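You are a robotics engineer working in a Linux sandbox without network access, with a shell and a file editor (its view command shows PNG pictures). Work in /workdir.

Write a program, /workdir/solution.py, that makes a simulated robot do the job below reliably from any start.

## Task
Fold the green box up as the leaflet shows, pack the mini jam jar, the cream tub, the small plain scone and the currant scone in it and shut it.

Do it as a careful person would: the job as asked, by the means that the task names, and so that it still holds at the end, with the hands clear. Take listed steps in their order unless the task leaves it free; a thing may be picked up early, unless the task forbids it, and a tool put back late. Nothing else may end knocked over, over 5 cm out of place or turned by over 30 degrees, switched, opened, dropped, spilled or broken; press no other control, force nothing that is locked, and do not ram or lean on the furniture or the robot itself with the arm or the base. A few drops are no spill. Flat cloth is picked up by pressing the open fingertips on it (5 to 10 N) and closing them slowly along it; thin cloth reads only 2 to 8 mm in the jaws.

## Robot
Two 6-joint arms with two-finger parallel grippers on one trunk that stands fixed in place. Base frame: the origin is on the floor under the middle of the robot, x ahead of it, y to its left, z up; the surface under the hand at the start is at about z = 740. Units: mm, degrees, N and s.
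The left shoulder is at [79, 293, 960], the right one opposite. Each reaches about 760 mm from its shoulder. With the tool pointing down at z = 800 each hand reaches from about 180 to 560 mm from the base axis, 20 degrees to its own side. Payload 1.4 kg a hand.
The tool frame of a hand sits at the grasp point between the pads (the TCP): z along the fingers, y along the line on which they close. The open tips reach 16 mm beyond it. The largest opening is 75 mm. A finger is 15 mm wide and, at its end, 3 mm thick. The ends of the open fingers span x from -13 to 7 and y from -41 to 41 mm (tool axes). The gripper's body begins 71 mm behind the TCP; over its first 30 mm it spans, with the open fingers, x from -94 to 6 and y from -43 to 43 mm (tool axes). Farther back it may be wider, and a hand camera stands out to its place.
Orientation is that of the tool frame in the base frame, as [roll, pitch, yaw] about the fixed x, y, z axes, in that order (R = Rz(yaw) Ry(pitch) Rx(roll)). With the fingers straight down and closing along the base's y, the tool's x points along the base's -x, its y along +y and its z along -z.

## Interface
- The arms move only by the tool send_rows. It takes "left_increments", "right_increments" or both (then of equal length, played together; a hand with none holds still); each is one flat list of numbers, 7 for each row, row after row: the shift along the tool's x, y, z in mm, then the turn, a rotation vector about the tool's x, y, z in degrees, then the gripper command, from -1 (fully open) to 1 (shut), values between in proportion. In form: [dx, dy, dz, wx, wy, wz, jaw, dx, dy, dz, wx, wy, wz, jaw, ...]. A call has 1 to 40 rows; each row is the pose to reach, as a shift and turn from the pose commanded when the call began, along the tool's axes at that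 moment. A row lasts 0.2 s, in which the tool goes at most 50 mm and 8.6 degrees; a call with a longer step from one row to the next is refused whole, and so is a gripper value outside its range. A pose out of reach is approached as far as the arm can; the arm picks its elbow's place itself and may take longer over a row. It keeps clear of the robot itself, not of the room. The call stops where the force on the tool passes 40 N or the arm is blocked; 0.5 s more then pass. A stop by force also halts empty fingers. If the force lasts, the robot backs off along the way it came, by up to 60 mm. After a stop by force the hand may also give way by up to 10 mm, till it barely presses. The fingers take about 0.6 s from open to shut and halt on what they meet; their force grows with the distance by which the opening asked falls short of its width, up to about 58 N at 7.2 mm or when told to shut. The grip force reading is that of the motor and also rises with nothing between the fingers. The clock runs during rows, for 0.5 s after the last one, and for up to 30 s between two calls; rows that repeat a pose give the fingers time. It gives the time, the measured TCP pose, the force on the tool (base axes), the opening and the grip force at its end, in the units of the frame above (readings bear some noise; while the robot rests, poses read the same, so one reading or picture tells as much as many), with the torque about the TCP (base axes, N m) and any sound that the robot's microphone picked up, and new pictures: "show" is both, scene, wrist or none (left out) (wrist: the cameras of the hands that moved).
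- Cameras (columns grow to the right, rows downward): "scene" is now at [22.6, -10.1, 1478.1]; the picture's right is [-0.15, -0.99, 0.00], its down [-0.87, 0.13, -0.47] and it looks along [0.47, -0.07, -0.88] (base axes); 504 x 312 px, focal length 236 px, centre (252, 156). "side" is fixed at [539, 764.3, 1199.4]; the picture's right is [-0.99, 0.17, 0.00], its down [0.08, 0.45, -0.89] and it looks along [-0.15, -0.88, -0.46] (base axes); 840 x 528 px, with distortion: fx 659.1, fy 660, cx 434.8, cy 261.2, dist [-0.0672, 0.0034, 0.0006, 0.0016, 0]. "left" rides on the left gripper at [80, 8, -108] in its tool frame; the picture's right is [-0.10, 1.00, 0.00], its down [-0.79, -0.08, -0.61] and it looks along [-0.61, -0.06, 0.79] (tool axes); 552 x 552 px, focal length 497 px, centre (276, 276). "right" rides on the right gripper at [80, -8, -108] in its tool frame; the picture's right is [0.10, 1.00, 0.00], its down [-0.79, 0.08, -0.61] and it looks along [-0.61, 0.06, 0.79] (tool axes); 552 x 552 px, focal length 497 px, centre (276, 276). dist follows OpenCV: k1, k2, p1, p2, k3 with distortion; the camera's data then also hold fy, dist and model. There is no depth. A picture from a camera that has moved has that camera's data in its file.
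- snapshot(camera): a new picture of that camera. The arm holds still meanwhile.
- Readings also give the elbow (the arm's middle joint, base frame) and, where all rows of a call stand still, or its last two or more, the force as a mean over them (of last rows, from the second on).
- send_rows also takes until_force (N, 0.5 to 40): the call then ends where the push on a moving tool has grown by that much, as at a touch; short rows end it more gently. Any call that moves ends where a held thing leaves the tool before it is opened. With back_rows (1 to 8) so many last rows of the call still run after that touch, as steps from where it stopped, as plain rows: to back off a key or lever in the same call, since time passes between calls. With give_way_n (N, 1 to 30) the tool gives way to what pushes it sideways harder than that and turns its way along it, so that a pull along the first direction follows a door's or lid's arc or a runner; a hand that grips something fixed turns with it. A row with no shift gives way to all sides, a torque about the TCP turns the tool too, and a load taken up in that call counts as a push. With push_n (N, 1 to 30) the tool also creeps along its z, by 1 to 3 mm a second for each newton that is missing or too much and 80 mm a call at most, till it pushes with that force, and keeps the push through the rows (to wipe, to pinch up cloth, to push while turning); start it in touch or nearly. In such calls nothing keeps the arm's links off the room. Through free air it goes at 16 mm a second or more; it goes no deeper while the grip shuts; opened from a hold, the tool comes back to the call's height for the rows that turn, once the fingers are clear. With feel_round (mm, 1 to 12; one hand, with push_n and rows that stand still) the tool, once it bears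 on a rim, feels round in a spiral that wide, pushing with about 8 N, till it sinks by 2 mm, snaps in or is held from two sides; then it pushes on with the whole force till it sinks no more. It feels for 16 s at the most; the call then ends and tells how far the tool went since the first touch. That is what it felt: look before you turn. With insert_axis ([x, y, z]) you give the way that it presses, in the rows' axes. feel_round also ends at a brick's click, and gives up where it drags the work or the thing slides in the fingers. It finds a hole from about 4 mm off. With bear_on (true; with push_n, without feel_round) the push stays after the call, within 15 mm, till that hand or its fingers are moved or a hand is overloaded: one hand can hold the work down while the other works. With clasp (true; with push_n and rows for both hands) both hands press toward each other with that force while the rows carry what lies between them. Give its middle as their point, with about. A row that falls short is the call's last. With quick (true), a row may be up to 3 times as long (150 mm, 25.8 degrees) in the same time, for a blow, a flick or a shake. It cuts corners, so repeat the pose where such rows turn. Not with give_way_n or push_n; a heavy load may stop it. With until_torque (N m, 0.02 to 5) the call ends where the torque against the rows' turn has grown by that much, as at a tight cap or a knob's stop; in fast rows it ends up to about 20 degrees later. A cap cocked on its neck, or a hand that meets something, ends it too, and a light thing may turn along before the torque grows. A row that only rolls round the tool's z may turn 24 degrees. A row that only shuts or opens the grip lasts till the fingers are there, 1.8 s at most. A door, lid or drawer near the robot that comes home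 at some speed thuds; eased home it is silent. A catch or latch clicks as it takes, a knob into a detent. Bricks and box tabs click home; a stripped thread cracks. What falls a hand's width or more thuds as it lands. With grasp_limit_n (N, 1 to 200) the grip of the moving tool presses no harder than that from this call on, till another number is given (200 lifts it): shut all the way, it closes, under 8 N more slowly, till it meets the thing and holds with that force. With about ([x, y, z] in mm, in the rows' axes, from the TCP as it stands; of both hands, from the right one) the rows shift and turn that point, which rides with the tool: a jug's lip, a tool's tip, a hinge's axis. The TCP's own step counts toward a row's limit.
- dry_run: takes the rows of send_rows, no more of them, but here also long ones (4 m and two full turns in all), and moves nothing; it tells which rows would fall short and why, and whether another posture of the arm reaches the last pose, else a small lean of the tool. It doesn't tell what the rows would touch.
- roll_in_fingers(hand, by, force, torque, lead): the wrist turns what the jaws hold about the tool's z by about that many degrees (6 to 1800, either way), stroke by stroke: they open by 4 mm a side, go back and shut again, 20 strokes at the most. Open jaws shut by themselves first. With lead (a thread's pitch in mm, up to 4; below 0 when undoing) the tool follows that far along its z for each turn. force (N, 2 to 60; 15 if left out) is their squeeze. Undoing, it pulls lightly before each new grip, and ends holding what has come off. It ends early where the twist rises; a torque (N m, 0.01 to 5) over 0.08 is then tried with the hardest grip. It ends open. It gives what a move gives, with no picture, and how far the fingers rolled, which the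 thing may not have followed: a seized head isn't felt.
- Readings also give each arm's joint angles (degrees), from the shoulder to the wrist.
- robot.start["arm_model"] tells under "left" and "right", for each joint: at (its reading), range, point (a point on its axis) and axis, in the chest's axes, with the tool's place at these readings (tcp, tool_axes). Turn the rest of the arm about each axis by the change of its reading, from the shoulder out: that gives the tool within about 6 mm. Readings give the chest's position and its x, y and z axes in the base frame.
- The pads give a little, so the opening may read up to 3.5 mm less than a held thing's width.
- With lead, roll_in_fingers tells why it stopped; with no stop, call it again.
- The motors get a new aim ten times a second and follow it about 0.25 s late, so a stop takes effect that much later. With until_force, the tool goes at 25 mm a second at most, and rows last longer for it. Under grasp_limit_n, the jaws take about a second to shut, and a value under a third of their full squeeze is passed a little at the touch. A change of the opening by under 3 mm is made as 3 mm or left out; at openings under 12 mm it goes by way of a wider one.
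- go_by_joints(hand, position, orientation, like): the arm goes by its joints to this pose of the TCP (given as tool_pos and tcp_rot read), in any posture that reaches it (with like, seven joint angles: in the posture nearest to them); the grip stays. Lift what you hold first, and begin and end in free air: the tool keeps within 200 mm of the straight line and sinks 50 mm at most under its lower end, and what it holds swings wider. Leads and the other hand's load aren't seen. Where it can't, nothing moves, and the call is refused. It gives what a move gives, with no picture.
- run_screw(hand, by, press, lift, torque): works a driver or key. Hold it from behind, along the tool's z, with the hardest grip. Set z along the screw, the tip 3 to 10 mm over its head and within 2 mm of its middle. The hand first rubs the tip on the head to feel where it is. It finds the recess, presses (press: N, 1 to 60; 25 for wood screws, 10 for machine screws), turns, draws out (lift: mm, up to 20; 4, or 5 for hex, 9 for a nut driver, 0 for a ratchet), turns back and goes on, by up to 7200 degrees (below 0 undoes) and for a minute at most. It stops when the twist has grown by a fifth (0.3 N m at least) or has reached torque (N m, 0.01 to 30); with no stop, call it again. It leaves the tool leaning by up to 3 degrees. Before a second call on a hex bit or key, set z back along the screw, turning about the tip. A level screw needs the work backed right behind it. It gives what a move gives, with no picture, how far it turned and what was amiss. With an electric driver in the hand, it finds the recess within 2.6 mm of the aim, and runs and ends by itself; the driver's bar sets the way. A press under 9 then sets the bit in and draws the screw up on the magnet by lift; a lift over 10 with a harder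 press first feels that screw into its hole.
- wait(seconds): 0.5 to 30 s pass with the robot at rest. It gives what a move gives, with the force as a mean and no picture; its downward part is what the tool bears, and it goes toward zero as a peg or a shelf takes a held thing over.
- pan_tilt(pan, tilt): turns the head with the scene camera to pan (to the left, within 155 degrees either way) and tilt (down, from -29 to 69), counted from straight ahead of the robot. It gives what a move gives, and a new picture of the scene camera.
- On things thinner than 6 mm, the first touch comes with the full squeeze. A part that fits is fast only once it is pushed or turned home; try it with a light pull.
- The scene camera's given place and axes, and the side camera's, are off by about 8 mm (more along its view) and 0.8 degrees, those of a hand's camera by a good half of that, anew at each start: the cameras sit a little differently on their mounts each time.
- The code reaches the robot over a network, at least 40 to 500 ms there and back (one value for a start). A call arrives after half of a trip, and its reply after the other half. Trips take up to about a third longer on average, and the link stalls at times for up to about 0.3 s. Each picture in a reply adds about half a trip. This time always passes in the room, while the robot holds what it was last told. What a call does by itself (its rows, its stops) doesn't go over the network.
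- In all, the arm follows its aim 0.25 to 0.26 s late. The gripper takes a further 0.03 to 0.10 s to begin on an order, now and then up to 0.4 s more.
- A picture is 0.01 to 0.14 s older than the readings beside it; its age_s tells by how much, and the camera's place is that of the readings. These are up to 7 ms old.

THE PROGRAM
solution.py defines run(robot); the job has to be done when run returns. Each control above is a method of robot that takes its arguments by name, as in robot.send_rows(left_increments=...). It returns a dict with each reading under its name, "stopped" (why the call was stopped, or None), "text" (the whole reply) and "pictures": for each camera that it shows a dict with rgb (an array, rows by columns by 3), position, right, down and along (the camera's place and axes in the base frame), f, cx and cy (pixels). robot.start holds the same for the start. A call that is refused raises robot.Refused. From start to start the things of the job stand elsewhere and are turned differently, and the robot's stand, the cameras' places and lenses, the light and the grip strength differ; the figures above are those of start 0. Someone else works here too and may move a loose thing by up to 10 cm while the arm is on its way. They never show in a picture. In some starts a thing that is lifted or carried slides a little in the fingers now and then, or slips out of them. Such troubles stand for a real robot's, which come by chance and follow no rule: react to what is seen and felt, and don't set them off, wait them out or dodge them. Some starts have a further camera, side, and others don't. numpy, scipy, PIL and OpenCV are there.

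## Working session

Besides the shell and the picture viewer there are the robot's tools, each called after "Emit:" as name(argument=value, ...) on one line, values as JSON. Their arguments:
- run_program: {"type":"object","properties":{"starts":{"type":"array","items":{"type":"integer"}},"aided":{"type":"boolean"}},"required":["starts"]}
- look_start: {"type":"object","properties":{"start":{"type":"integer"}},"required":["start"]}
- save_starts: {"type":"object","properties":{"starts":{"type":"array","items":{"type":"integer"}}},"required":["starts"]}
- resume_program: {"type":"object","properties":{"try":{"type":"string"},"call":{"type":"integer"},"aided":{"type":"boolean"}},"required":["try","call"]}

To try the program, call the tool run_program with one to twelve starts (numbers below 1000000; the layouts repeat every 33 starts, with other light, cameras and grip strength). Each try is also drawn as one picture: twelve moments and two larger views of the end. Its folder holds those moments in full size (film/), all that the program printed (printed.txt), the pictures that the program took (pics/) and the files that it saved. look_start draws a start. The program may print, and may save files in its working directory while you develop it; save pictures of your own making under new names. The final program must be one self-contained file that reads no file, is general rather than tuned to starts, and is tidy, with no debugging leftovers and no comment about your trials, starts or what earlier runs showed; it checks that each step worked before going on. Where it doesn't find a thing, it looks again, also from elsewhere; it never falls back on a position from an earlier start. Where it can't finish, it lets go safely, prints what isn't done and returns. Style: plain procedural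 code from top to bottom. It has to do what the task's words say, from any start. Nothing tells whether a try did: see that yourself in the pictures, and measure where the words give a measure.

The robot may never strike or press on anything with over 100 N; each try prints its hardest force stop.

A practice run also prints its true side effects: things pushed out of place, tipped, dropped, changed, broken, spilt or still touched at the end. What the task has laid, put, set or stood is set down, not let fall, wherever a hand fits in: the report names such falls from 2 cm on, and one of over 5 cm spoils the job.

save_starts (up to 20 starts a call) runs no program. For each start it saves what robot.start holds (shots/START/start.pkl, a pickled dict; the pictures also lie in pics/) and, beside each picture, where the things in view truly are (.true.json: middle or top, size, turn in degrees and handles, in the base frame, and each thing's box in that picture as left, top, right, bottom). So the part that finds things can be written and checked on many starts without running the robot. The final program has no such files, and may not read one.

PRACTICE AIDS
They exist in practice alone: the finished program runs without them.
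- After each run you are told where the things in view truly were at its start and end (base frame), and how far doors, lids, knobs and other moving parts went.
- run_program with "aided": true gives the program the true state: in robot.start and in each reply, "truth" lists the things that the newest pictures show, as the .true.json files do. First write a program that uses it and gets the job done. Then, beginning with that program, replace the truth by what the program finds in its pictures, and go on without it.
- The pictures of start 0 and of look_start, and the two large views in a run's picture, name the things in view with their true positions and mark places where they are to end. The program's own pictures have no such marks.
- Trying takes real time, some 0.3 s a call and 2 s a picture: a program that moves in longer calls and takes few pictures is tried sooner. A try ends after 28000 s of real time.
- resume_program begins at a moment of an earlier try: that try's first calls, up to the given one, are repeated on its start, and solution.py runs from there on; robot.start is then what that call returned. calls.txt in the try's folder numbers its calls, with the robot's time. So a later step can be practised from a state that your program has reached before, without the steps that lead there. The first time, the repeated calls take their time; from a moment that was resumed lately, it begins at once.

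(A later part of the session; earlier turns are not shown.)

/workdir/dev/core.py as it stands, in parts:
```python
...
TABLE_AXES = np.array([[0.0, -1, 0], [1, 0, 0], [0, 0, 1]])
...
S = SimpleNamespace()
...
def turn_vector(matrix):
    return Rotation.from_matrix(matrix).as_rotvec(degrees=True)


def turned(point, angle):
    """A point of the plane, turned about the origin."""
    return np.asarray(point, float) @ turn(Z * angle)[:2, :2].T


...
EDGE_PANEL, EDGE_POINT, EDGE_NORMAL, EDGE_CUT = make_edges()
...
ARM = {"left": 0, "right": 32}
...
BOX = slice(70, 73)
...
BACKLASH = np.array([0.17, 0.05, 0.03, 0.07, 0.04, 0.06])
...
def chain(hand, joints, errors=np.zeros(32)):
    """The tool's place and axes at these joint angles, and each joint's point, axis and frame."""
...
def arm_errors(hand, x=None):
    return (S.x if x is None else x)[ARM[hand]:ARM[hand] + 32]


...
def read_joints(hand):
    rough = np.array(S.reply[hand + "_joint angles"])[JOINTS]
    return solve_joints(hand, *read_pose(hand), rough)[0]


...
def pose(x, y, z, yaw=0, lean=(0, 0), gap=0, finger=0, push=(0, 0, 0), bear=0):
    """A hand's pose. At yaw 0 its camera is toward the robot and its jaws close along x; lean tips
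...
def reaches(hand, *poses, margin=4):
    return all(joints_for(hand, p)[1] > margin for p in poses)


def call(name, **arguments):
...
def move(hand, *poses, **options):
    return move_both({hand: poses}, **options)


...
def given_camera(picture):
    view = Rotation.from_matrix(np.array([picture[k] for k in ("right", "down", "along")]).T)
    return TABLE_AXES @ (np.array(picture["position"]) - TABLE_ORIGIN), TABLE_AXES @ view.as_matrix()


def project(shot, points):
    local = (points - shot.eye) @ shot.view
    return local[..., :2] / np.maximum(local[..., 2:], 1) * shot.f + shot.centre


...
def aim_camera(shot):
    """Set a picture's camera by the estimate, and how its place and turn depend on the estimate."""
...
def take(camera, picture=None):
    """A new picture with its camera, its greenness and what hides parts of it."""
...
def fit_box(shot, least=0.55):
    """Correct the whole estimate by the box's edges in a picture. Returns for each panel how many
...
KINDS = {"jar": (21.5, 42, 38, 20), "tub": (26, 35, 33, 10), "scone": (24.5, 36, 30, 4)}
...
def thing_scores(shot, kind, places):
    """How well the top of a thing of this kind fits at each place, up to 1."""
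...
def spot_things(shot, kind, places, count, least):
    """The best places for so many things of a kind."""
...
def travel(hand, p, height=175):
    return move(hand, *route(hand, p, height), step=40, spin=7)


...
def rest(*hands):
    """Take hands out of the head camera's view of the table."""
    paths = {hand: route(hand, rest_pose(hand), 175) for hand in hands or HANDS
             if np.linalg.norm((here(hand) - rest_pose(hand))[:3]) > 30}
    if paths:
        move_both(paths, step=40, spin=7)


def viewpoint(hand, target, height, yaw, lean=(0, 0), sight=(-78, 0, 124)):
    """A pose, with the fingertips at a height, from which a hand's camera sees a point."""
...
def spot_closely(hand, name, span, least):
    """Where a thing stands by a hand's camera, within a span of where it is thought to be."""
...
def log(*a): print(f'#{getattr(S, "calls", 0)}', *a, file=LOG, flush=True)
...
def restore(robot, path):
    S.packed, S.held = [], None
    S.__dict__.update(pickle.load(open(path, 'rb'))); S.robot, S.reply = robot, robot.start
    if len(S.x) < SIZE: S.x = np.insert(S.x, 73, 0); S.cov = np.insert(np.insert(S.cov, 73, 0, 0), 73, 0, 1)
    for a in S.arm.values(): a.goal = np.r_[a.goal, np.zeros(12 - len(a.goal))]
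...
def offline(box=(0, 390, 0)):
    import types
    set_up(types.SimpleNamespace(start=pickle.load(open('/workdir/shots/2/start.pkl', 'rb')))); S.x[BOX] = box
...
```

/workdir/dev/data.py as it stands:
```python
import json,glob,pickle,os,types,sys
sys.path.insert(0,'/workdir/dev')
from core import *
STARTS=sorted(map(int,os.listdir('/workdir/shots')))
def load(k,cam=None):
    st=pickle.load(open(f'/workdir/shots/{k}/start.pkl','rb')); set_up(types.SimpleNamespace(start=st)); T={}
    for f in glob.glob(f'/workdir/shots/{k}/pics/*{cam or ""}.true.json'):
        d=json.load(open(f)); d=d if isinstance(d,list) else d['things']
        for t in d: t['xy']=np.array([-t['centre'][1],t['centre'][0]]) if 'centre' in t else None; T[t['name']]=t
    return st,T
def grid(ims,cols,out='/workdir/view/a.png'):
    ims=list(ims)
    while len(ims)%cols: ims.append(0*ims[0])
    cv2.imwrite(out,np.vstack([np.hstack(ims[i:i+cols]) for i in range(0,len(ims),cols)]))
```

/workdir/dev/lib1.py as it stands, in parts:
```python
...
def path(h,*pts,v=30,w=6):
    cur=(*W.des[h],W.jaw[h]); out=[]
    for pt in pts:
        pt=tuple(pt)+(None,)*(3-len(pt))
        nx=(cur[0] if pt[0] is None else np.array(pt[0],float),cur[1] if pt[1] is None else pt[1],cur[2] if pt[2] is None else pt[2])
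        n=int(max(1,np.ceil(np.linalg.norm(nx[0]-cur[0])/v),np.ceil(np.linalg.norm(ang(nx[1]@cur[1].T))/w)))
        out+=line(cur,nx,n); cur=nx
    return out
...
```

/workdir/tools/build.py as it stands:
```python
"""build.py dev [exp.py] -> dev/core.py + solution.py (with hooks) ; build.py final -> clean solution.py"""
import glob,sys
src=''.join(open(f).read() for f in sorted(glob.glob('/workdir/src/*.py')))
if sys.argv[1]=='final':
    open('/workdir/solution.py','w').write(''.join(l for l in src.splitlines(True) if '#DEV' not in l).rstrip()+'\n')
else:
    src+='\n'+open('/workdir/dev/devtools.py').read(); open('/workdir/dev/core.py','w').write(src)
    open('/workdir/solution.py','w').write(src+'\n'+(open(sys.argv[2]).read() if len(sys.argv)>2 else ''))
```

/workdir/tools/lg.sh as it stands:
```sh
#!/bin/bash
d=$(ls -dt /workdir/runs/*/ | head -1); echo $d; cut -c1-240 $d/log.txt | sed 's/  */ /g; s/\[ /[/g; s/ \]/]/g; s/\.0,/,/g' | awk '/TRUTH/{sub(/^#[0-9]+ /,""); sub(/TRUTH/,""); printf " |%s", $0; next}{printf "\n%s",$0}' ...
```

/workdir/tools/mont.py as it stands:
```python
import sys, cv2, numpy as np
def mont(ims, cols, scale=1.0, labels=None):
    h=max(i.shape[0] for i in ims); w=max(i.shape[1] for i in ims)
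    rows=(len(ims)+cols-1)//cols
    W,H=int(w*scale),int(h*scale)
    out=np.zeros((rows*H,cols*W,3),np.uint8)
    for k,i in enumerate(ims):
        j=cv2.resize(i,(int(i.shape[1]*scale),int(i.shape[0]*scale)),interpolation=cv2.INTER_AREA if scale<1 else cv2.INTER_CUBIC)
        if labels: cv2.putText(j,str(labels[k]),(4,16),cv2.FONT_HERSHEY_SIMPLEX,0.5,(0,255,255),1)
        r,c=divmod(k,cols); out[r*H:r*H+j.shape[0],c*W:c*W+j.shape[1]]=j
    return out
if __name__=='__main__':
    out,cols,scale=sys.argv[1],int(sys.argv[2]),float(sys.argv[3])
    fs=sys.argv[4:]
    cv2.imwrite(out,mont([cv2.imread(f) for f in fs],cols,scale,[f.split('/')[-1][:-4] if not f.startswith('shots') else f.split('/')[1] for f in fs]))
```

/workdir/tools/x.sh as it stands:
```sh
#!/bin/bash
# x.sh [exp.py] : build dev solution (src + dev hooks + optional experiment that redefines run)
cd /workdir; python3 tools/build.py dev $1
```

```bash
cd /workdir; sed -i "s/sub('d'/sub('e'/" /tmp/e.py; python3 /tmp/e.py; tools/x.sh; cat > /tmp/t.py <<'E'
import sys; sys.path.insert(0,'/workdir/dev')
from data import *
import core as C
from PIL import Image
offline()
ims=[]
for f,kind in (('082','jar'),('085','jar'),('089','jar'),('091','jar'),('049','tub'),('052','tub')):
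    b=f'/workdir/runs/089_start22/pics/{f}_right'; pic=json.load(open(b+'.json')); pic['rgb']=np.array(Image.open(b+'.png').convert('RGB'))
    shot=take('right',pic); shot.eye,shot.view=shot.given
    steps=np.arange(-150,150,1.5); c=np.array([284,558.]) if kind=='jar' else np.array([204,480.]); places=c+np.stack(np.meshgrid(steps,steps),-1)
    found=spot_things(shot,kind,places,2,0.1); fit,cl=thing_scores(shot,kind,places); im=shot.rgb[...,::-1].copy()
    for p in found:
        k=np.unravel_index(np.linalg.norm(places-p,axis=2).argmin(),fit.shape); print(f,p,fit[k].round(2),cl[k].round(2))
        ring=np.array([(*p+turned((KINDS[kind][0],0),a),KINDS[kind][1]) for a in range(0,360,10)]); cv2.polylines(im,[np.int32(project(shot,ring))],True,(0,255,0))
    ims.append(im[:300])
grid(ims,3)
E
rm -f view/a.png; python3 /tmp/t.py
```

```text
082 [290.3 520.1] 0.97 0.17
085 [290. 537.] 0.92 0.3
089 [290.3 516.3] 0.96 0.18
091 [290.6 535.2] 0.9 0.29
049 [222.8 453.8] 0.81 0.01
052 [220.8 455.6] 0.57 0.1
```

View /workdir/view/a.png

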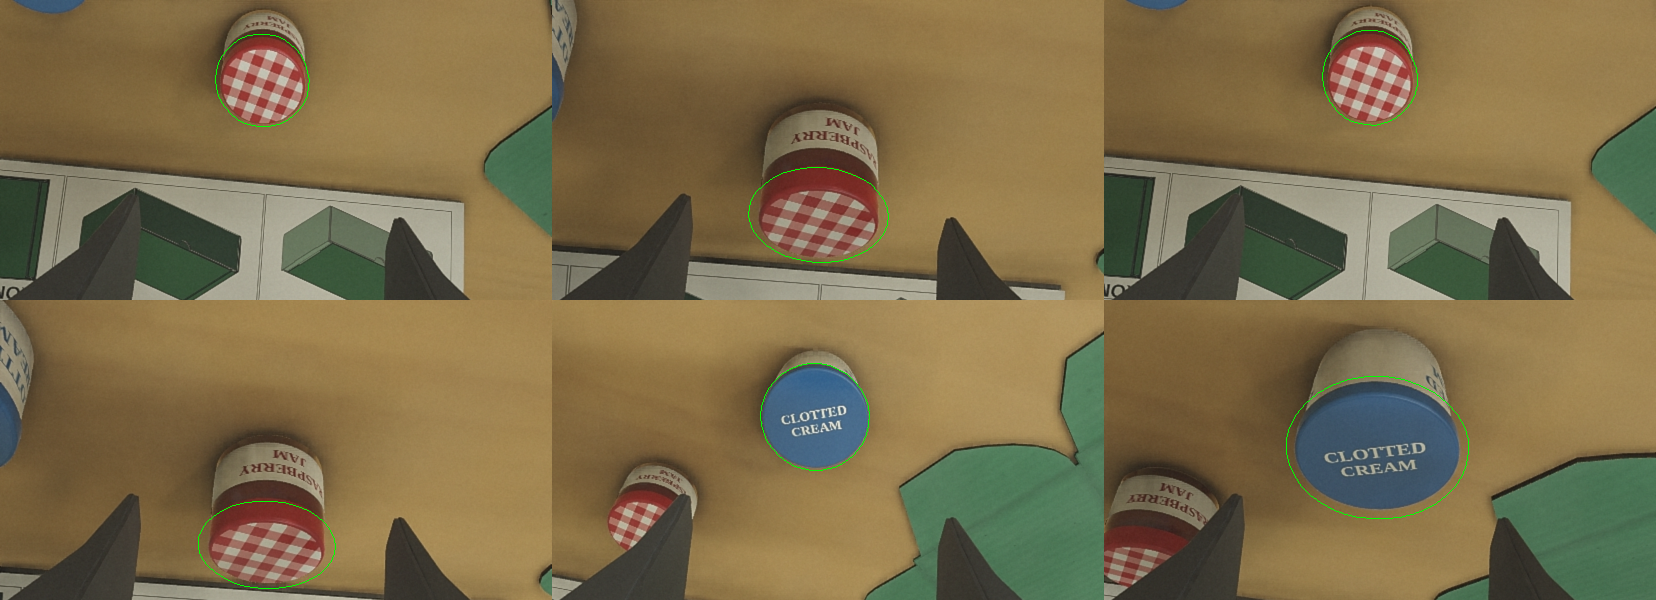

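```bash
cd /workdir; cat > /tmp/t.py <<'E'
import sys; sys.path.insert(0,'/workdir/dev')
from core import *
import core as C, pickle,json
offline()
S.__dict__.update(pickle.load(open('/workdir/runs/089_start22/failed.pkl','rb')))
print(S.arm['right'].limits, arm_errors('right'))
M=np.loadtxt('/workdir/runs/089_start22/moves.txt')
for i,r in enumerate(M):
    h='left' if r[0]<0 else 'right'; g=r[1:13]; jr=r[25:31]
    if h=='right' and 20<i<60 and g[2]>50 and g[2]<200:
        print(i,h[0],g[:6].round(),'j',r[13:19].round(1),'read-j',(jr-r[13:19]).round(1),'F',(TABLE_AXES@r[-3:]).round(1))
E
python3 /tmp/t.py; for f in 041 049 065 082 089 096 103 110; do cat runs/089_start22/pics/${f}_*.json; echo; done
```

```text
[[-148.  173.]
 [ -88.  118.]
 [  22.  175.]
 [ -88.   88.]
 [   2.  178.]
 [-118.  118.]] [ 0.2  0.   0.1 -5.1 -0.8 -3.2 -1.  -4.8  1.7 -0.3 -0.4  0.2 -0.4 -0.3  0.8 -1.1  0.5 -1.1 -0.7  0.   1.4 -1.8 -0.9  1.8  0.1 -0.2 -1.2  2.4 -0.6 -0.2 -0.2 -0.3]
23 r [380. 532.  60. -10.  -4. -22.] j [-10.3  43.   84.8  35.2  90.5   2.8] read-j [-0.2  0.2 -0.2  0.1  0.5  0.3] F [-0.5  0.  -2.3]
35 r [276. 536. 150.   3.   0. -10.] j [ 2.  52.5 45.5 76.9 90.5  2.6] read-j [ 0.2 -0.3 -0.8  1.1  0.1  0.2] F [-0.7 -2.4  0.2]
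36 r [280. 552.  58.   3.   1. -22.] j [ 1.5 45.9 80.  37.1 90.2  2.2] read-j [-0.2 -0.2  0.4 -0.  -0.3 -0.2] F [-0.6 -0.7  1.5]
38 r [276. 536. 150.   3.   0. -10.] j [ 2.  52.5 45.6 76.9 90.5  2.6] read-j [ 0.  -0.4 -0.4  1.   0.2 -0.1] F [0.4 5.3 3.1]
39 r [280. 548.  58.   3.   1. -22.] j [ 1.5 45.  81.7 36.3 90.2  2.2] read-j [-0.3  0.1  1.1 -0.1 -0.3 -0.2] F [ 0.2 -4.4  1. ]
41 r [276. 536. 150.   3.   0. -10.] j [ 2.  52.5 45.6 76.9 90.5  2.6] read-j [ 0.2  0.6 -1.3  1.5  0.2  0. ] F [0.2 1.8 0.7]
42 r [280. 545.  58.   3.   1. -22.] j [ 1.5 44.4 82.7 35.9 90.2  2.2] read-j [-0.1 -0.   1.1  0.2 -0.2 -0. ] F [ 0.  -5.3  0.1]
44 r [276. 536. 150.   3.   0. -10.] j [ 2.  52.4 45.8 76.8 90.5  2.6] read-j [ 0.3  0.1 -0.8  0.9  0.2  0.2] F [0.1 6.1 2. ]
45 r [280. 549.  58.   3.   1. -22.] j [ 1.5 45.3 81.2 36.5 90.2  2.2] read-j [-0.3 -0.2  1.4 -0.5 -0.2 -0.2] F [ 0.3 -3.7 -0.2]
47 r [276. 536. 150.   3.   1. -10.] j [ 2.1 52.3 46.  76.7 90.5  2.6] read-j [ 0.3 -0.7  0.2  0.7  0.1  0.3] F [  1.5 -10.3  -1.7]
48 r [280. 548.  58.   3.   1. -22.] j [ 1.5 45.  81.7 36.3 90.2  2.1] read-j [-0.  -0.   0.7  0.1 -0.3 -0.1] F [-0.4 -1.1  1.6]
50 r [276. 536. 150.   3.   0. -10.] j [ 2.  52.4 45.7 76.8 90.5  2.6] read-j [ 0.1  0.1 -1.   1.3  0.2  0. ] F [ 1.1 -3.4  0.1]
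51 r [280. 546.  58.   3.   1. -22.] j [ 1.5 44.7 82.2 36.1 90.2  2.2] read-j [-0.4  0.1  1.   0.1 -0.3 -0.2] F [ 0.  -3.6  1.2]
53 r [280. 546. 170.   3.   1. -22.] j [ 1.4 38.6 66.5 57.9 90.2  2.1] read-j [-0.4  0.3 -0.2  0.1 -0.3 -0.2] F [-0.6 -1.  -0.8]
{"position": [313.4, -262.7, 1020.8], "right": [-0.2049, 0.9788, -0.0027], "down": [0.8222, 0.1736, 0.5421], "along": [0.5311, 0.1089, -0.8403], "f": 496.6, "cx": 276.0, "cy": 276.0, "age_s": 0.042}
{"position": [368.9, -237.7, 1010.0], "right": [-0.2574, 0.9662, -0.0056], "down": [0.7661, 0.2076, 0.6082], "along": [0.5889, 0.1523, -0.7938], "f": 496.6, "cx": 276.0, "cy": 276.0, "age_s": 0.049}
{"position": [332.4, 351.7, 1006.0], "right": [-0.0793, 0.9961, -0.0383], "down": [0.7953, 0.0865, 0.6001], "along": [0.601, 0.0172, -0.7991], "f": 496.6, "cx": 276.0, "cy": 276.0, "age_s": 0.041}
{"position": [427.7, -288.3, 1010.0], "right": [-0.0836, 0.9964, -0.0153], "down": [0.7262, 0.0714, 0.6837], "along": [0.6824, 0.0461, -0.7296], "f": 496.6, "cx": 276.0, "cy": 276.0, "age_s": 0.046}
{"position": [427.4, -289.6, 1007.6], "right": [-0.0859, 0.9962, -0.0167], "down": [0.729, 0.0743, 0.6805], "along": [0.6791, 0.0462, -0.7325], "f": 496.6, "cx": 276.0, "cy": 276.0, "age_s": 0.02}
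{"position": [428.0, -288.3, 1006.4], "right": [-0.0875, 0.9961, -0.0152], "down": [0.7377, 0.075, 0.671], "along": [0.6694, 0.0475, -0.7414], "f": 496.6, "cx": 276.0, "cy": 276.0, "age_s": 0.05}
{"position": [427.9, -287.3, 1006.0], "right": [-0.0858, 0.9961, -0.0163], "down": [0.7298, 0.074, 0.6796], "along": [0.6782, 0.0465, -0.7333], "f": 496.6, "cx": 276.0, "cy": 276.0, "age_s": 0.027}
{"position": [425.6, -286.6, 1008.0], "right": [-0.0833, 0.9964, -0.0155], "down": [0.7316, 0.0718, 0.6779], "along": [0.6766, 0.0452, -0.735], "f": 496.6, "cx": 276.0, "cy": 276.0, "age_s": 0.038}
```

```bash
cd /workdir; rm -f view/a.png; python3 tools/mont.py view/a.png 2 1.5 runs/089_start22/pics/080_scene.png runs/089_start22/pics/004_scene.png; python3 - <<'E'
import pickle
L=pickle.load(open('/workdir/dev/layouts.pkl','rb')); print(L[22])
E
ls runs/089_start22/film
```

```text
{'stand': (-570, 499), 'box': array([-99., 401., -32.]), 'things': {'jar': array([284., 558.]), 'tub': array([247., 392.]), 'first scone': array([-359.,  406.]), 'second scone': array([-426.,  661.])}}
00_0s.png
01_12s.png
02_38s.png
03_56s.png
04_58s.png
05_73s.png
06_91s.png
07_116s.png
08_127s.png
09_144s.png
10_161s.png
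11_174s.png
```

View /workdir/view/a.png

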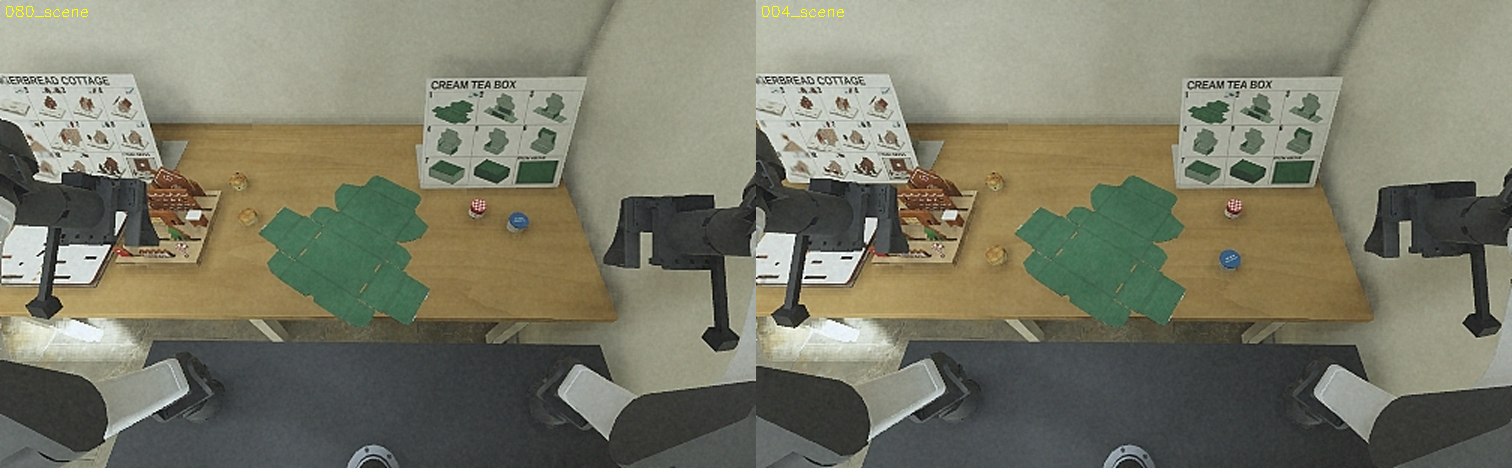

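```bash
cd /workdir; cat > /tmp/t.py <<'E'
import sys; sys.path.insert(0,'/workdir/dev')
from data import *
import core as C
from PIL import Image
offline()
S.__dict__.update(pickle.load(open('/workdir/runs/089_start22/failed.pkl','rb')))
M=np.loadtxt('/workdir/runs/089_start22/moves.txt')
R=[(i,r) for i,r in enumerate(M) if r[0]>0]
ims=[]
for f in ('041','049','082','089','085','052'):
    b=f'/workdir/runs/089_start22/pics/{f}_right'; pic=json.load(open(b+'.json')); pic['rgb']=np.array(Image.open(b+'.png').convert('RGB'))
    eye,view=given_camera(pic)
    def cam(j):
        pl,ax=chain('right',j)[:2]; return pl+ax@S.arm['right'].mount[0], ax@S.arm['right'].mount[1]
    i,r=min(R,key=lambda t:np.linalg.norm(cam(t[1][25:31])[0]-eye))
    e,v=cam(r[25:31]); print(f,i,r[25:31].round(1),'eye diff',e-eye,'turn diff',turn_vector(v@view.T).round(2))
    shot=take('right',pic); shot.joints=r[25:31]-BACKLASH*r[31:37]; aim_camera(shot); im=shot.rgb[...,::-1].copy()
    pts=np.c_[turned(EDGE_POINT[EDGE_CUT][:,:2],S.x[BOX][2])+S.x[BOX][:2],np.full(EDGE_CUT.sum(),3)]
    for p in project(shot,pts): cv2.circle(im,np.int32(np.clip(p,-999,999)).tolist(),1,(0,0,255),-1)
    ring=np.array([(*np.array([279,570])+turned((20,0),a),42) for a in range(0,360,10)]); cv2.polylines(im,[np.int32(project(shot,ring))],True,(0,255,0))
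    ims.append(im[:400])
grid(ims,3)
E
rm -f view/a.png; python3 /tmp/t.py
```

```text
041 12 [ 8.9 28.1 87.2 69.6 90.5  2.6] eye diff [-0.2  0.2  0.2] turn diff [ 0.1 -0.1  0. ]
049 15 [11.9 39.6 68.9 71.6 90.4  2.5] eye diff [-0.2 -0.2 -0.3] turn diff [ 0.1 -0.1 -0. ]
082 35 [ 2.2 52.2 44.7 78.1 90.7  2.8] eye diff [-0.2 -0.9 -1.3] turn diff [-0.3 -0.1 -0.1]
089 50 [ 2.1 52.5 44.7 78.2 90.7  2.6] eye diff [-0.7 -0.7 -0.8] turn diff [-0.6 -0.1 -0. ]
085 36 [ 1.3 45.7 80.4 37.1 89.9  2. ] eye diff [-0.2 -0.2 -0.1] turn diff [ 0.1  0.  -0. ]
052 16 [11.3 34.6 99.8 28.6 89.9  2.4] eye diff [-0.2  0.1 -0.1] turn diff [ 0.  -0.  -0.1]
```

View /workdir/view/a.png

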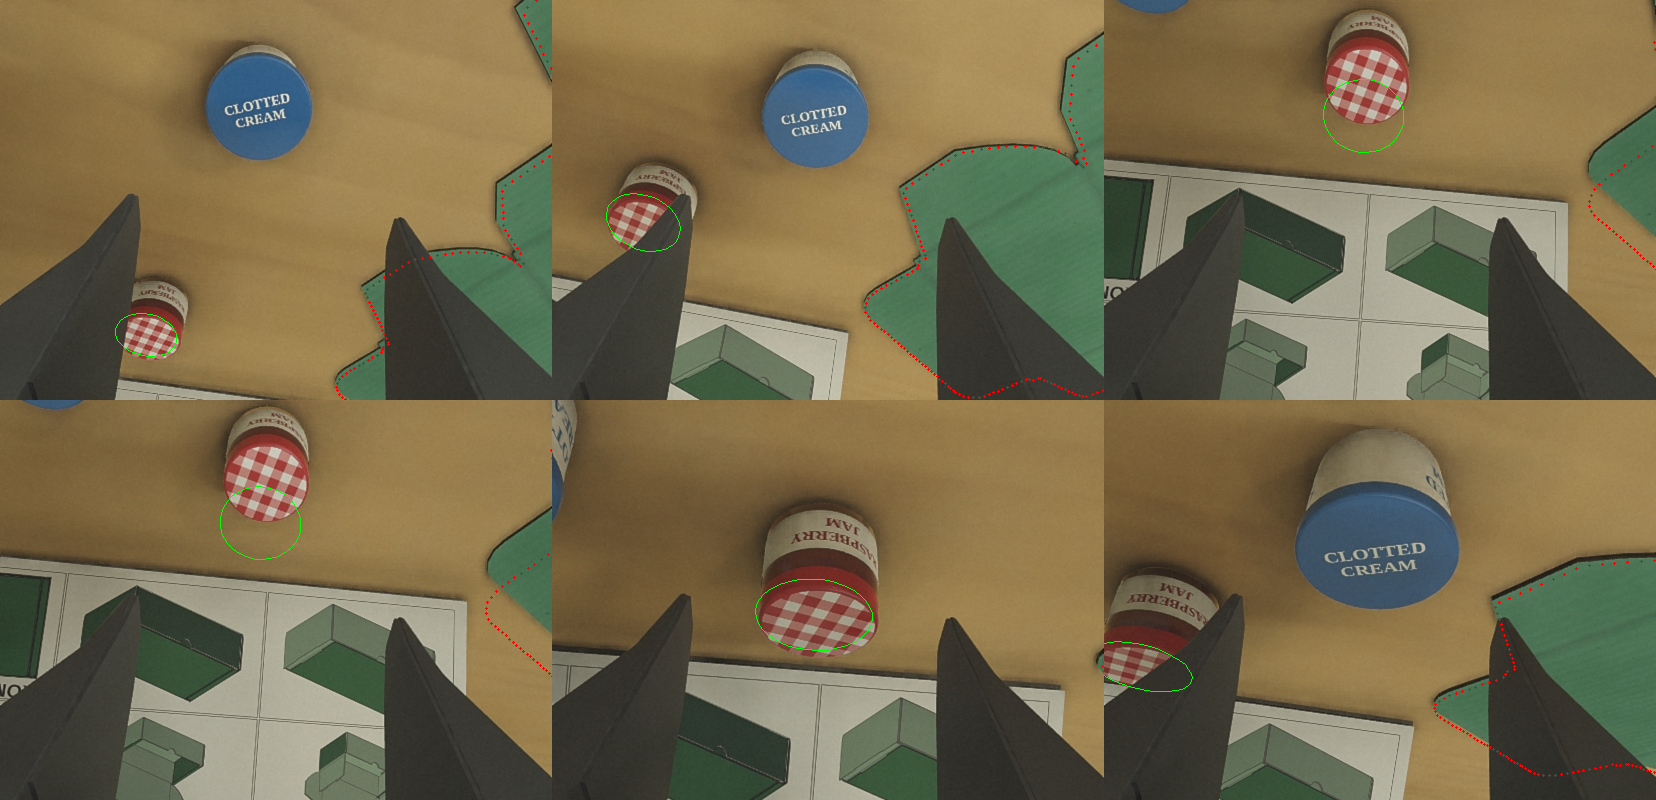

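```bash
cd /workdir; cat > exp/e10.py <<'E'
def free_fit(shot):
    x, cov = S.x.copy(), S.cov.copy()
    a = ARM[shot.camera]
    S.cov[:] = 0
    for i, s in zip(range(a + 26, a + 32), (6, 6, 6, 2.5, 2.5, 2.5)): S.cov[i, i] = s * s
    ok = fit_box(shot, 0.4); d = (S.x - x)[a + 26:a + 32]
    S.x, S.cov = x, cov
    return bool(ok), d
def run(robot):
    restore(robot, '/workdir/runs/089_start22/cal.pkl')
    h = 'right'
    for (x, y, z, lean) in ((0, 400, 150, 10), (0, 400, 150, 20), (0, 400, 100, 10), (0, 400, 100, 5), (0, 400, 180, 12), (-50, 400, 150, 25), (-50, 400, 150, 18), (60, 330, 200, 0), (60, 330, 230, 0), (60, 330, 150, 0), (-80, 420, 90, 30), (-80, 420, 90, 24)):
        out = np.array([x, y]) - S.arm[h].links[0][:2]; yaw = np.degrees(np.arctan2(-out[0], out[1]))
        p = pose(x, y, z, yaw, turned((0, -lean), yaw), 75)
        if not reaches(h, p): log('no', x, y, z, lean); continue
        travel(h, p, z)
        for k in range(2):
            shot = take(h); log((x, y, z, lean), shot.joints, np.array(S.reply['right_joint angles']), *free_fit(shot), S.reply['right_force'])
            if k == 0: call('wait', seconds=2)
E
tools/x.sh exp/e10.py
```

```text
(no output)
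```

Emit:
resume_program(try="089_start22", call=31)

```text
start 22: the program ran to its end; ended at 108 s after 44 calls; force stops 0; side effects: none; picture: runs/090_start22/film.png
truly, at the start (base frame, mm): green box middle [401.0, 99.0, 741.0], turned -122.0 degrees; mini jam jar middle [558.0, -284.0, 761.0], turned 166.0 degrees; green box inside top [405.0, 97.0, 743.0], turned -122.0 degrees; cream tub middle [392.0, -247.0, 757.0], turned 117.0 degrees; small plain scone middle [406.0, 359.0, 758.0], turned -127.0 degrees; currant scone middle [661.0, 426.0, 758.0], turned 3.0 degrees; striped candy cane middle [399.0, 484.0, 786.0], turned -90.0 degrees; gingerbread fence middle [399.0, 568.0, 770.0], turned -90.0 degrees; red door biscuit middle [399.0, 651.0, 777.0], turned -90.0 degrees; pointed fir biscuit middle [449.0, 522.0, 791.0], turned -90.0 degrees; flat-topped fir biscuit middle [449.0, 618.0, 785.0], turned -90.0 degrees; green box right inner wall middle [291.0, -78.0, 741.0], turned to 0.0 degrees (shut 90.0, open 0.0); green box right wall top middle [310.0, -48.0, 741.0], turned to 0.0 degrees (shut 90.0, open 0.0); green box right outer wall middle [329.0, -17.0, 741.0], turned to 0.0 degrees (shut 90.0, open 0.0); green box right front ear middle [255.0, 40.0, 741.0], turned to -0.0 degrees (shut 90.0, open 0.0); gingerbread side wall middle [499.0, 601.0, 784.0], turned -90.0 degrees
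truly, at the end (base frame, mm): green box middle [401.0, 99.0, 741.0], turned -122.0 degrees; mini jam jar middle [558.0, -284.0, 761.0], turned 166.0 degrees; green box inside top [405.0, 97.0, 743.0], turned -122.0 degrees; cream tub middle [392.0, -247.0, 757.0], turned 117.0 degrees; small plain scone middle [406.0, 359.0, 758.0], turned -127.0 degrees; currant scone middle [661.0, 426.0, 758.0], turned 3.0 degrees; green box back wall middle [482.0, 49.0, 741.0], turned to -0.0 degrees (shut 90.0, open 0.0); green box front wall middle [321.0, 149.0, 741.0], turned to 0.0 degrees (shut 90.0, open 0.0); green box right outer wall middle [329.0, -17.0, 741.0], turned to 0.0 degrees (shut 90.0, open 0.0); green box right back ear middle [413.0, -58.0, 741.0], turned to 0.0 degrees (shut 90.0, open 0.0); green box right wall top middle [310.0, -48.0, 741.0], turned to 0.0 degrees (shut 90.0, open 0.0); green box right front ear middle [255.0, 40.0, 741.0], turned to -0.0 degrees (shut 90.0, open 0.0); green box left outer wall middle [473.0, 215.0, 741.0], turned to 0.0 degrees (shut 90.0, open 0.0); green box left back ear middle [548.0, 158.0, 741.0], turned to 0.0 degrees (shut 90.0, open 0.0); green box lid middle [561.0, 0.0, 741.0], turned to -0.0 degrees (shut 90.0, open 0.0); green box right inner wall middle [291.0, -78.0, 741.0], turned to 0.0 degrees (shut 90.0, open 0.0)
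truly, parts that move: green box right inner wall turns from 90 (shut) to 0 (open) degrees: 0 at the start, 0 to 0 on the way, 0 at the end; green box right wall top turns from 90 (shut) to 0 (open) degrees: 0 at the start, 0 to 0 on the way, 0 at the end; green box right outer wall turns from 90 (shut) to 0 (open) degrees: 0 at the start, 0 to 0 on the way, 0 at the end; green box right front ear turns from 90 (shut) to 0 (open) degrees: -0 at the start, -0 to -0 on the way, -0 at the end; green box right back ear turns from 90 (shut) to 0 (open) degrees: 0 at the start, 0 to 0 on the way, 0 at the end; green box front wall turns from 90 (shut) to 0 (open) degrees: 0 at the start, 0 to 0 on the way, 0 at the end; green box left front ear turns from 90 (shut) to 0 (open) degrees: -0 at the start, -0 to -0 on the way, -0 at the end; green box back wall turns from 90 (shut) to 0 (open) degrees: -0 at the start, -0 to -0 on the way, -0 at the end
```

```bash
cd /workdir; tools/lg.sh
```

```text
/workdir/runs/090_start22/
#33 (0, 400, 150, 10) [40.3 44.1 60.1 70.9 90.3 2.1] [40.5 44.2 0. 60. 71. 90.3 2.1] True [-0.6 0.2 -1.5 -0.1 0.4 0.1] [-5.7, -6, -2.1]
#35 (0, 400, 150, 10) [40.3 44.2 59.9 70.9 90.3 2.2] [40.5 44.2 0. 59.9 71. 90.3 2.1] True [-0.3 0.2 -1.4 -0.1 0.4 0.1] [-3.3, -3, -1.4]
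#37 (0, 400, 150, 20) [40.2 32.6 80.1 51.8 89.7 2.1] [40.2 32.6 0. 80. 51.8 89.7 2.] True [0.4 1.9 -2.5 0.1 0.2 0.1] [4.3, 3.6, 1.6]
#39 (0, 400, 150, 20) [40.2 32.7 80.2 52. 89.7 2.1] [40.2 32.6 0. 80.3 51.8 89.7 2.] True [0.6 1.7 -2.5 0.1 0.1 0.1] [3.8, 1.6, -0.2]
#41 (0, 400, 100, 10) [40.4 45.1 70. 59.8 90.7 2.] [40.6 45.2 0. 70. 59.8 90.8 2.] True [0. 0.9 -0.1 -0.1 0.3 0.1] [-3.4, -3.5, -1.5]
#43 (0, 400, 100, 10) [40.4 45.2 69.9 59.8 90.7 2.] [40.6 45.2 0. 70. 59.8 90.8 2.] True [0.1 0.7 -0.1 -0.1 0.2 0.1] [-3.1, -2.5, 0.0]
#45 (0, 400, 100, 5) [40.5 51.6 58.3 69.9 90.9 2.] [40.7 51.7 0. 58.2 69.9 90.9 2.] True [-0.1 1.2 0.1 0.1 0.2 0.2] [-2, -2.2, 0.2]
#47 (0, 400, 100, 5) [40.5 51.6 58.2 69.9 90.9 2.] [40.7 51.7 0. 58.2 69.9 90.9 2.] True [-0. 1.2 0. 0.1 0.2 0.1] [-2, -2.5, 0.2]
#49 (0, 400, 180, 12) [40.2 41.6 58.3 73.3 90.5 1.9] [40.3 41.5 0. 58.3 73.1 90.5 1.8] True [0.2 2.3 -2.3 0.1 0.3 -0.] [4.3, 3.8, 1.6]
#51 (0, 400, 180, 12) [40.2 41.5 58.4 73.2 90.5 1.9] [40.3 41.5 0. 58.4 73.1 90.5 1.8] True [0.3 2.2 -2.3 0.1 0.3 -0.] [2.8, 3.9, 1.3]
#53 (-50, 400, 150, 25) [44.6 35.8 76.7 47.5 90.1 2.] [44.8 35.7 0. 76.8 47.4 90.1 2.] True [1.4 0.6 -1.7 -0.1 0.1 0.] [0.3, 0.9, -0.7]
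#55 (-50, 400, 150, 25) [44.6 35.8 76.6 47.5 90.1 2.] [44.8 35.6 0. 76.9 47.4 90.1 2.] True [1.5 0.6 -1.6 -0.1 0.1 0.] [1.8, 2.1, 0.7]
#57 (-50, 400, 150, 18) [44.8 43.5 61.9 61.5 90.7 1.9] [45. 43.5 0. 61.8 61.6 90.8 1.9] True [1.9 0.2 -0.5 -0.1 0.3 0.1] [-0.7, -0.5, -0.5]
#59 (-50, 400, 150, 18) [44.8 43.5 61.9 61.5 90.7 1.9] [45. 43.5 0. 61.8 61.6 90.8 1.9] True [1.8 0.3 -0.6 -0.1 0.2 0.1] [-2.5, -3.4, -1.0]
#61 (60, 330, 200, 0) [40.4 30.2 72.3 82.3 91. 1.7] [40.3 30.3 0. 72.2 82.3 91.1 1.6] True [-2.8 0.8 -0.5 -0.2 0.1 0.] [-2.7, -2.1, -1.8]
#63 (60, 330, 200, 0) [40.4 30.1 72.4 82.1 91. 1.6] [40.3 30.3 0. 72.2 82.3 91.1 1.6] True [-2.7 1. -0.8 -0.2 0.2 0.1] [-1.8, -2.1, -0.5]
#63 no 60 330 230 0
#65 (60, 330, 150, 0) [40.4 31.3 81.8 71.8 90.9 1.7] [40.4 31.4 0. 81.8 71.8 91. 1.7] True [-1.9 0.2 -0.6 -0.2 0.2 0.1] [2, 0.6, 2.1]
#67 (60, 330, 150, 0) [40.3 31.4 81.9 71.8 90.9 1.7] [40.3 31.4 0. 81.9 71.7 91. 1.7] True [-2. 0.6 -0.8 -0.1 0.1 0.] [0, 0.1, 0.7]
#69 (-80, 420, 90, 30) [45.4 42.5 79.9 32.4 90.2 2.9] [45.6 42.5 0. 79.9 32.2 90.2 2.9] True [2. -0.6 -1.6 -0. 0.2 0.1] [-2.5, -2.5, 0.2]
#71 (-80, 420, 90, 30) [45.4 42.6 79.8 32.4 90.2 2.9] [45.6 42.5 0. 79.9 32.2 90.2 2.9] True [2. -0.6 -1.4 -0. 0.2 0.1] [-3.4, -3.3, 0.7]
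#73 (-80, 420, 90, 24) [45.4 47.9 68.8 43.8 90.6 2.6] [45.6 48. 0. 68.6 44. 90.5 2.6] True [2.3 -0.1 -1.4 -0.1 0.3 0.1] [-2, -2.5, -0.4]
#75 (-80, 420, 90, 24) [45.4 48. 68.7 43.8 90.5 2.6] [45.6 48. 0. 68.6 44. 90.5 2.6] True [2.5 -0.1 -1.4 0. 0.3 0.1] [-2.7, -2.6, -1.5]
```

```bash
cd /workdir; python3 - <<'E'
s=open('exp/e10.py').read()
s=s[:s.index('def run')]+'''def run(robot):
    restore(robot, '/workdir/runs/089_start22/cal.pkl')
    h = 'right'
    p = viewpoint(h, np.r_[S.things['jar'], 30], 150, 3, sight=(-45, 0, 124)); log(p)
    travel(h, p)
    for k in range(4):
        log(read_joints(h), S.reply['right_force']); spot_closely(h, 'jar', 60, 0.3); call('wait', seconds=1)
    for lean in (15, 20, 10, 7):
        q = p.copy(); q[5] = -lean; move(h, q, step=10)
        log(read_joints(h), S.reply['right_force']); spot_closely(h, 'jar', 60, 0.3)
    rest(h)
    for (x, y, z, lean) in ((-50, 400, 150, 12), (-50, 400, 150, 9), (-80, 420, 90, 16)):
        out = np.array([x, y]) - S.arm[h].links[0][:2]; yaw = np.degrees(np.arctan2(-out[0], out[1]))
        p = pose(x, y, z, yaw, turned((0, -lean), yaw), 75)
        if not reaches(h, p): log('no', x, y, z, lean); continue
        travel(h, p, z)
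        for k in range(2):
            shot = take(h); log((x, y, z, lean), shot.joints, *free_fit(shot), S.reply['right_force'])
            if k == 0: call('wait', seconds=2)
'''
open('exp/e10.py','w').write(s)
E
tools/x.sh exp/e10.py
```

```text
(no output)
```

Emit:
resume_program(try="089_start22", call=31)

```text
start 22: the program ran to its end; ended at 89 s after 32 calls; force stops 0; side effects: none; picture: runs/091_start22/film.png
truly, at the start (base frame, mm): green box middle [401.0, 99.0, 741.0], turned -122.0 degrees; mini jam jar middle [558.0, -284.0, 761.0], turned 166.0 degrees; green box inside top [405.0, 97.0, 743.0], turned -122.0 degrees; cream tub middle [392.0, -247.0, 757.0], turned 117.0 degrees; small plain scone middle [406.0, 359.0, 758.0], turned -127.0 degrees; currant scone middle [661.0, 426.0, 758.0], turned 3.0 degrees; striped candy cane middle [399.0, 484.0, 786.0], turned -90.0 degrees; gingerbread fence middle [399.0, 568.0, 770.0], turned -90.0 degrees; red door biscuit middle [399.0, 651.0, 777.0], turned -90.0 degrees; pointed fir biscuit middle [449.0, 522.0, 791.0], turned -90.0 degrees; flat-topped fir biscuit middle [449.0, 618.0, 785.0], turned -90.0 degrees; green box right inner wall middle [291.0, -78.0, 741.0], turned to 0.0 degrees (shut 90.0, open 0.0); green box right wall top middle [310.0, -48.0, 741.0], turned to 0.0 degrees (shut 90.0, open 0.0); green box right outer wall middle [329.0, -17.0, 741.0], turned to 0.0 degrees (shut 90.0, open 0.0); green box right front ear middle [255.0, 40.0, 741.0], turned to -0.0 degrees (shut 90.0, open 0.0); gingerbread side wall middle [499.0, 601.0, 784.0], turned -90.0 degrees
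truly, at the end (base frame, mm): green box middle [401.0, 99.0, 741.0], turned -122.0 degrees; mini jam jar middle [558.0, -284.0, 761.0], turned 166.0 degrees; green box inside top [405.0, 97.0, 743.0], turned -122.0 degrees; cream tub middle [392.0, -247.0, 757.0], turned 117.0 degrees; small plain scone middle [406.0, 359.0, 758.0], turned -127.0 degrees; currant scone middle [661.0, 426.0, 758.0], turned 3.0 degrees; green box back wall middle [482.0, 49.0, 741.0], turned to -0.0 degrees (shut 90.0, open 0.0); green box front wall middle [321.0, 149.0, 741.0], turned to 0.0 degrees (shut 90.0, open 0.0); green box right outer wall middle [329.0, -17.0, 741.0], turned to 0.0 degrees (shut 90.0, open 0.0); green box right back ear middle [413.0, -58.0, 741.0], turned to 0.0 degrees (shut 90.0, open 0.0); green box right wall top middle [310.0, -48.0, 741.0], turned to 0.0 degrees (shut 90.0, open 0.0); green box right front ear middle [255.0, 40.0, 741.0], turned to -0.0 degrees (shut 90.0, open 0.0); green box left outer wall middle [473.0, 215.0, 741.0], turned to 0.0 degrees (shut 90.0, open 0.0); green box left back ear middle [548.0, 158.0, 741.0], turned to 0.0 degrees (shut 90.0, open 0.0); green box lid middle [561.0, 0.0, 741.0], turned to -0.0 degrees (shut 90.0, open 0.0); green box left front ear middle [389.0, 257.0, 741.0], turned to -0.0 degrees (shut 90.0, open 0.0)
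truly, parts that move: green box right inner wall turns from 90 (shut) to 0 (open) degrees: 0 at the start, 0 to 0 on the way, 0 at the end; green box right wall top turns from 90 (shut) to 0 (open) degrees: 0 at the start, 0 to 0 on the way, 0 at the end; green box right outer wall turns from 90 (shut) to 0 (open) degrees: 0 at the start, 0 to 0 on the way, 0 at the end; green box right front ear turns from 90 (shut) to 0 (open) degrees: -0 at the start, -0 to -0 on the way, -0 at the end; green box left front ear turns from 90 (shut) to 0 (open) degrees: -0 at the start, -0 to -0 on the way, -0 at the end; green box right lid wing turns from 90 (shut) to 0 (open) degrees: 0 at the start, 0 to 0 on the way, 0 at the end; green box right back ear turns from 90 (shut) to 0 (open) degrees: 0 at the start, 0 to 0 on the way, 0 at the end; green box tuck flap turns from 90 (shut) to 0 (open) degrees: -0 at the start, -0 to -0 on the way, -0 at the end
```

```bash
cd /workdir; tools/lg.sh
```

```text
/workdir/runs/091_start22/
#31 [276.8 536.1 150. 3. 0.5 -10. 75. 0. 0. 0. 0. 0.]
#32 [2.4 53. 44. 78.8 90.7 2.6] [-3.6, -0.4, -1.1]
#33 close jar [array([5.1, -24.8])] [array([280.3, 544.6])]
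#34 [2.4 52.9 43.4 78.6 90.7 2.7] [2.4, 0.4, 3.1]
#35 close jar [array([3.6, 7.9])] [array([278.7, 577.3])]
#36 [2.4 53.1 43.2 78.7 90.7 2.6] [3, 0.4, 1.2]
#37 close jar [array([3.6, 7.7])] [array([278.7, 577.1])]
#38 [2.4 53. 43.3 78.6 90.7 2.6] [2.5, -0.1, 2.4]
#39 close jar [array([3.6, 7.8])] [array([278.7, 577.2])]
#41 [2.4 45.2 59.4 65.1 90.8 2.7] [4.8, 0.2, 0.0]
#42 unsteady 1.8662955360398055
#44 close jar [array([3.6, 4.9])] [array([278.8, 574.3])]
#45 [2.4 39.4 69.6 56.1 91.1 2.8] [8, 0, 1.7]
#46 close jar [array([3.8, 3.6])] [array([279., 573.])]
#47 [2.1 53.2 44.6 78.1 90.3 2.7] [-1.3, 0.1, -0.1]
#48 close jar [array([4.7, -16.4])] [array([279.8, 552.9])]
#49 [1.9 59.8 33.5 86.2 90.1 2.6] [1.5, 0.6, 0.0]
#50 close jar [array([4.1, -14.])] [array([279.2, 555.4])]
#53 (-50, 400, 150, 12) [44.6 52.3 45.3 74.5 90.2 2.3] True [2.4 0.3 0.1 -0. 0.2 0.1] [-4.4, -4.2, 0.2]
#55 (-50, 400, 150, 12) [44.6 52.3 45.4 74.5 90.2 2.3] True [2.5 0.3 0.1 -0. 0.2 0.2] [-1.1, -2.5, 0.8]
#57 (-50, 400, 150, 9) [44.7 58.7 34.4 83.2 90.3 2.1] True [-2.5 -0.1 -5.4 -0.1 -1.8 0.1] [-2.7, -3.3, -1.1]
#59 (-50, 400, 150, 9) [44.7 59.4 33. 83.9 90.3 2.] True [3.6 -0. 0.6 -0.1 0.4 0.2] [4.1, 3.9, 2.2]
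#61 (-80, 420, 90, 16) [45.5 58.2 48.2 62.3 90. 2.4] True [2.8 -0.7 -0.3 -0. 0.2 0.2] [-0.4, 0.2, 0.6]
#63 (-80, 420, 90, 16) [45.5 58.2 48.2 62.2 90. 2.3] True [2.9 -0.7 -0.4 -0.1 0.2 0.2] [-1.9, -2.4, -0.7]
```

```bash
cd /workdir; grep -h 'STOP\|short' runs/*/log.txt | cut -c1-330 | sed 's/^#[0-9]* //' | sort | uniq | head -30; sed -n 163,172p runs/089_start29/calls.txt
```

```text
STOP None ["left hand out of reach, approached as far as the arm can: row 1 (row 1: the arm would meet the robot's body; short by 12.0 mm and 1.0 degrees)"]
STOP None ["left hand out of reach, approached as far as the arm can: row 1 (row 1: the arm would meet the robot's body; short by 12.0 mm and 2.0 degrees)"]
STOP None ["left hand out of reach, approached as far as the arm can: row 1 (row 1: the arm would meet the robot's body; short by 13.0 mm and 1.0 degrees)"]
STOP None ["left hand out of reach, approached as far as the arm can: row 1 (row 1: the arm would meet the robot's body; short by 14.0 mm and 1.0 degrees)"]
STOP None ["left hand out of reach, approached as far as the arm can: row 1 (row 1: the arm would meet the robot's body; short by 15.0 mm and 1.0 degrees)"]
STOP None ["left hand out of reach, approached as far as the arm can: row 1 (row 1: the arm would meet the robot's body; short by 18.0 mm and 2.0 degrees)"]
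STOP None ["left hand out of reach, approached as far as the arm can: row 11 (row 11: the arm would meet the robot's body; short by 19.0 mm and 1.0 degrees)"]
STOP None ["left hand out of reach, approached as far as the arm can: row 2 (row 2: the arm would meet the robot's body; short by 15.0 mm and 3.0 degrees)"]
STOP None ["left hand out of reach, approached as far as the arm can: row 5 (row 5: the arm would meet the robot's body; short by 16.0 mm and 3.0 degrees)"]
STOP None ["right hand out of reach, approached as far as the arm can: row 1 (row 1: the arm would meet the robot's body; short by 10.0 mm and 3.0 degrees)"]
STOP None ["right hand out of reach, approached as far as the arm can: row 1 (row 1: the arm would meet the robot's body; short by 11.0 mm and 2.0 degrees)"]
STOP None ["right hand out of reach, approached as far as the arm can: row 1 (row 1: the arm would meet the robot's body; short by 11.0 mm and 3.0 degrees)"]
STOP None ["right hand out of reach, approached as far as the arm can: row 1 (row 1: the arm would meet the robot's body; short by 13.0 mm and 1.0 degrees)"]
STOP None ["right hand out of reach, approached as far as the arm can: row 1 (row 1: the arm would meet the robot's body; short by 15.0 mm and 0.0 degrees)"]
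STOP None ["right hand out of reach, approached as far as the arm can: row 1 (row 1: the arm would meet the robot's body; short by 15.0 mm and 3.0 degrees)"]
STOP None ["right hand out of reach, approached as far as the arm can: row 1 (row 1: the arm would meet the robot's body; short by 16.0 mm and 1.0 degrees)"]
STOP None ["right hand out of reach, approached as far as the arm can: row 1 (row 1: the arm would meet the robot's body; short by 18.0 mm and 2.0 degrees)"]
STOP None ["right hand out of reach, approached as far as the arm can: row 1 (row 1: the arm would meet the robot's body; short by 21.0 mm and 1.0 degrees)"]
STOP None ["right hand out of reach, approached as far as the arm can: row 1 (row 1: the arm would meet the robot's body; short by 21.0 mm and 4.0 degrees)"]
STOP None ["right hand out of reach, approached as far as the arm can: row 1 (row 1: the arm would meet the robot's body; short by 22.0 mm and 4.0 degrees)"]
STOP None ["right hand out of reach, approached as far as the arm can: row 1 (row 1: the arm would meet the robot's body; short by 23.0 mm and 2.0 degrees)"]
STOP None ["right hand out of reach, approached as far as the arm can: row 1 (row 1: the arm would meet the robot's body; short by 24.0 mm and 1.0 degrees)"]
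STOP None ["right hand out of reach, approached as far as the arm can: row 1 (row 1: the arm would meet the robot's body; short by 28.0 mm and 5.0 degrees)"]
STOP None ["right hand out of reach, approached as far as the arm can: row 1 (row 1: the arm would meet the robot's body; short by 34.0 mm and 6.0 degrees)"]
STOP None ["right hand out of reach, approached as far as the arm can: row 10 (row 10: the arm would meet the robot's body; short by 5.0 mm and 0.0 degrees)"]
STOP None ["right hand out of reach, approached as far as the arm can: row 10 (row 10: the arm would meet the robot's body; short by 7.0 mm and 0.0 degrees)"]
STOP None ["right hand out of reach, approached as far as the arm can: row 12 (row 12: the arm would meet the robot's body; short by 19.0 mm and 0.0 degrees)"]
STOP None ["right hand out of reach, approached as far as the arm can: row 12 (row 12: the arm would meet the robot's body; short by 23.0 mm and 0.0 degrees)"]
STOP None ["right hand out of reach, approached as far as the arm can: row 12 (row 12: the arm would meet the robot's body; short by 29.0 mm and 0.0 degrees)"]
STOP None ["right hand out of reach, approached as far as the arm can: row 4 (row 4: the arm would meet the robot's body; short by 4.0 mm and 1.0 degrees)"]
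163 420.9 s send_rows
164 422.6 s send_rows
165 425.4 s send_rows
166 426.4 s send_rows
167 431.2 s send_rows
168 431.4 s snapshot
169 432.5 s snapshot
170 438.8 s send_rows
171 443.1 s send_rows
172 445.5 s send_rows
```

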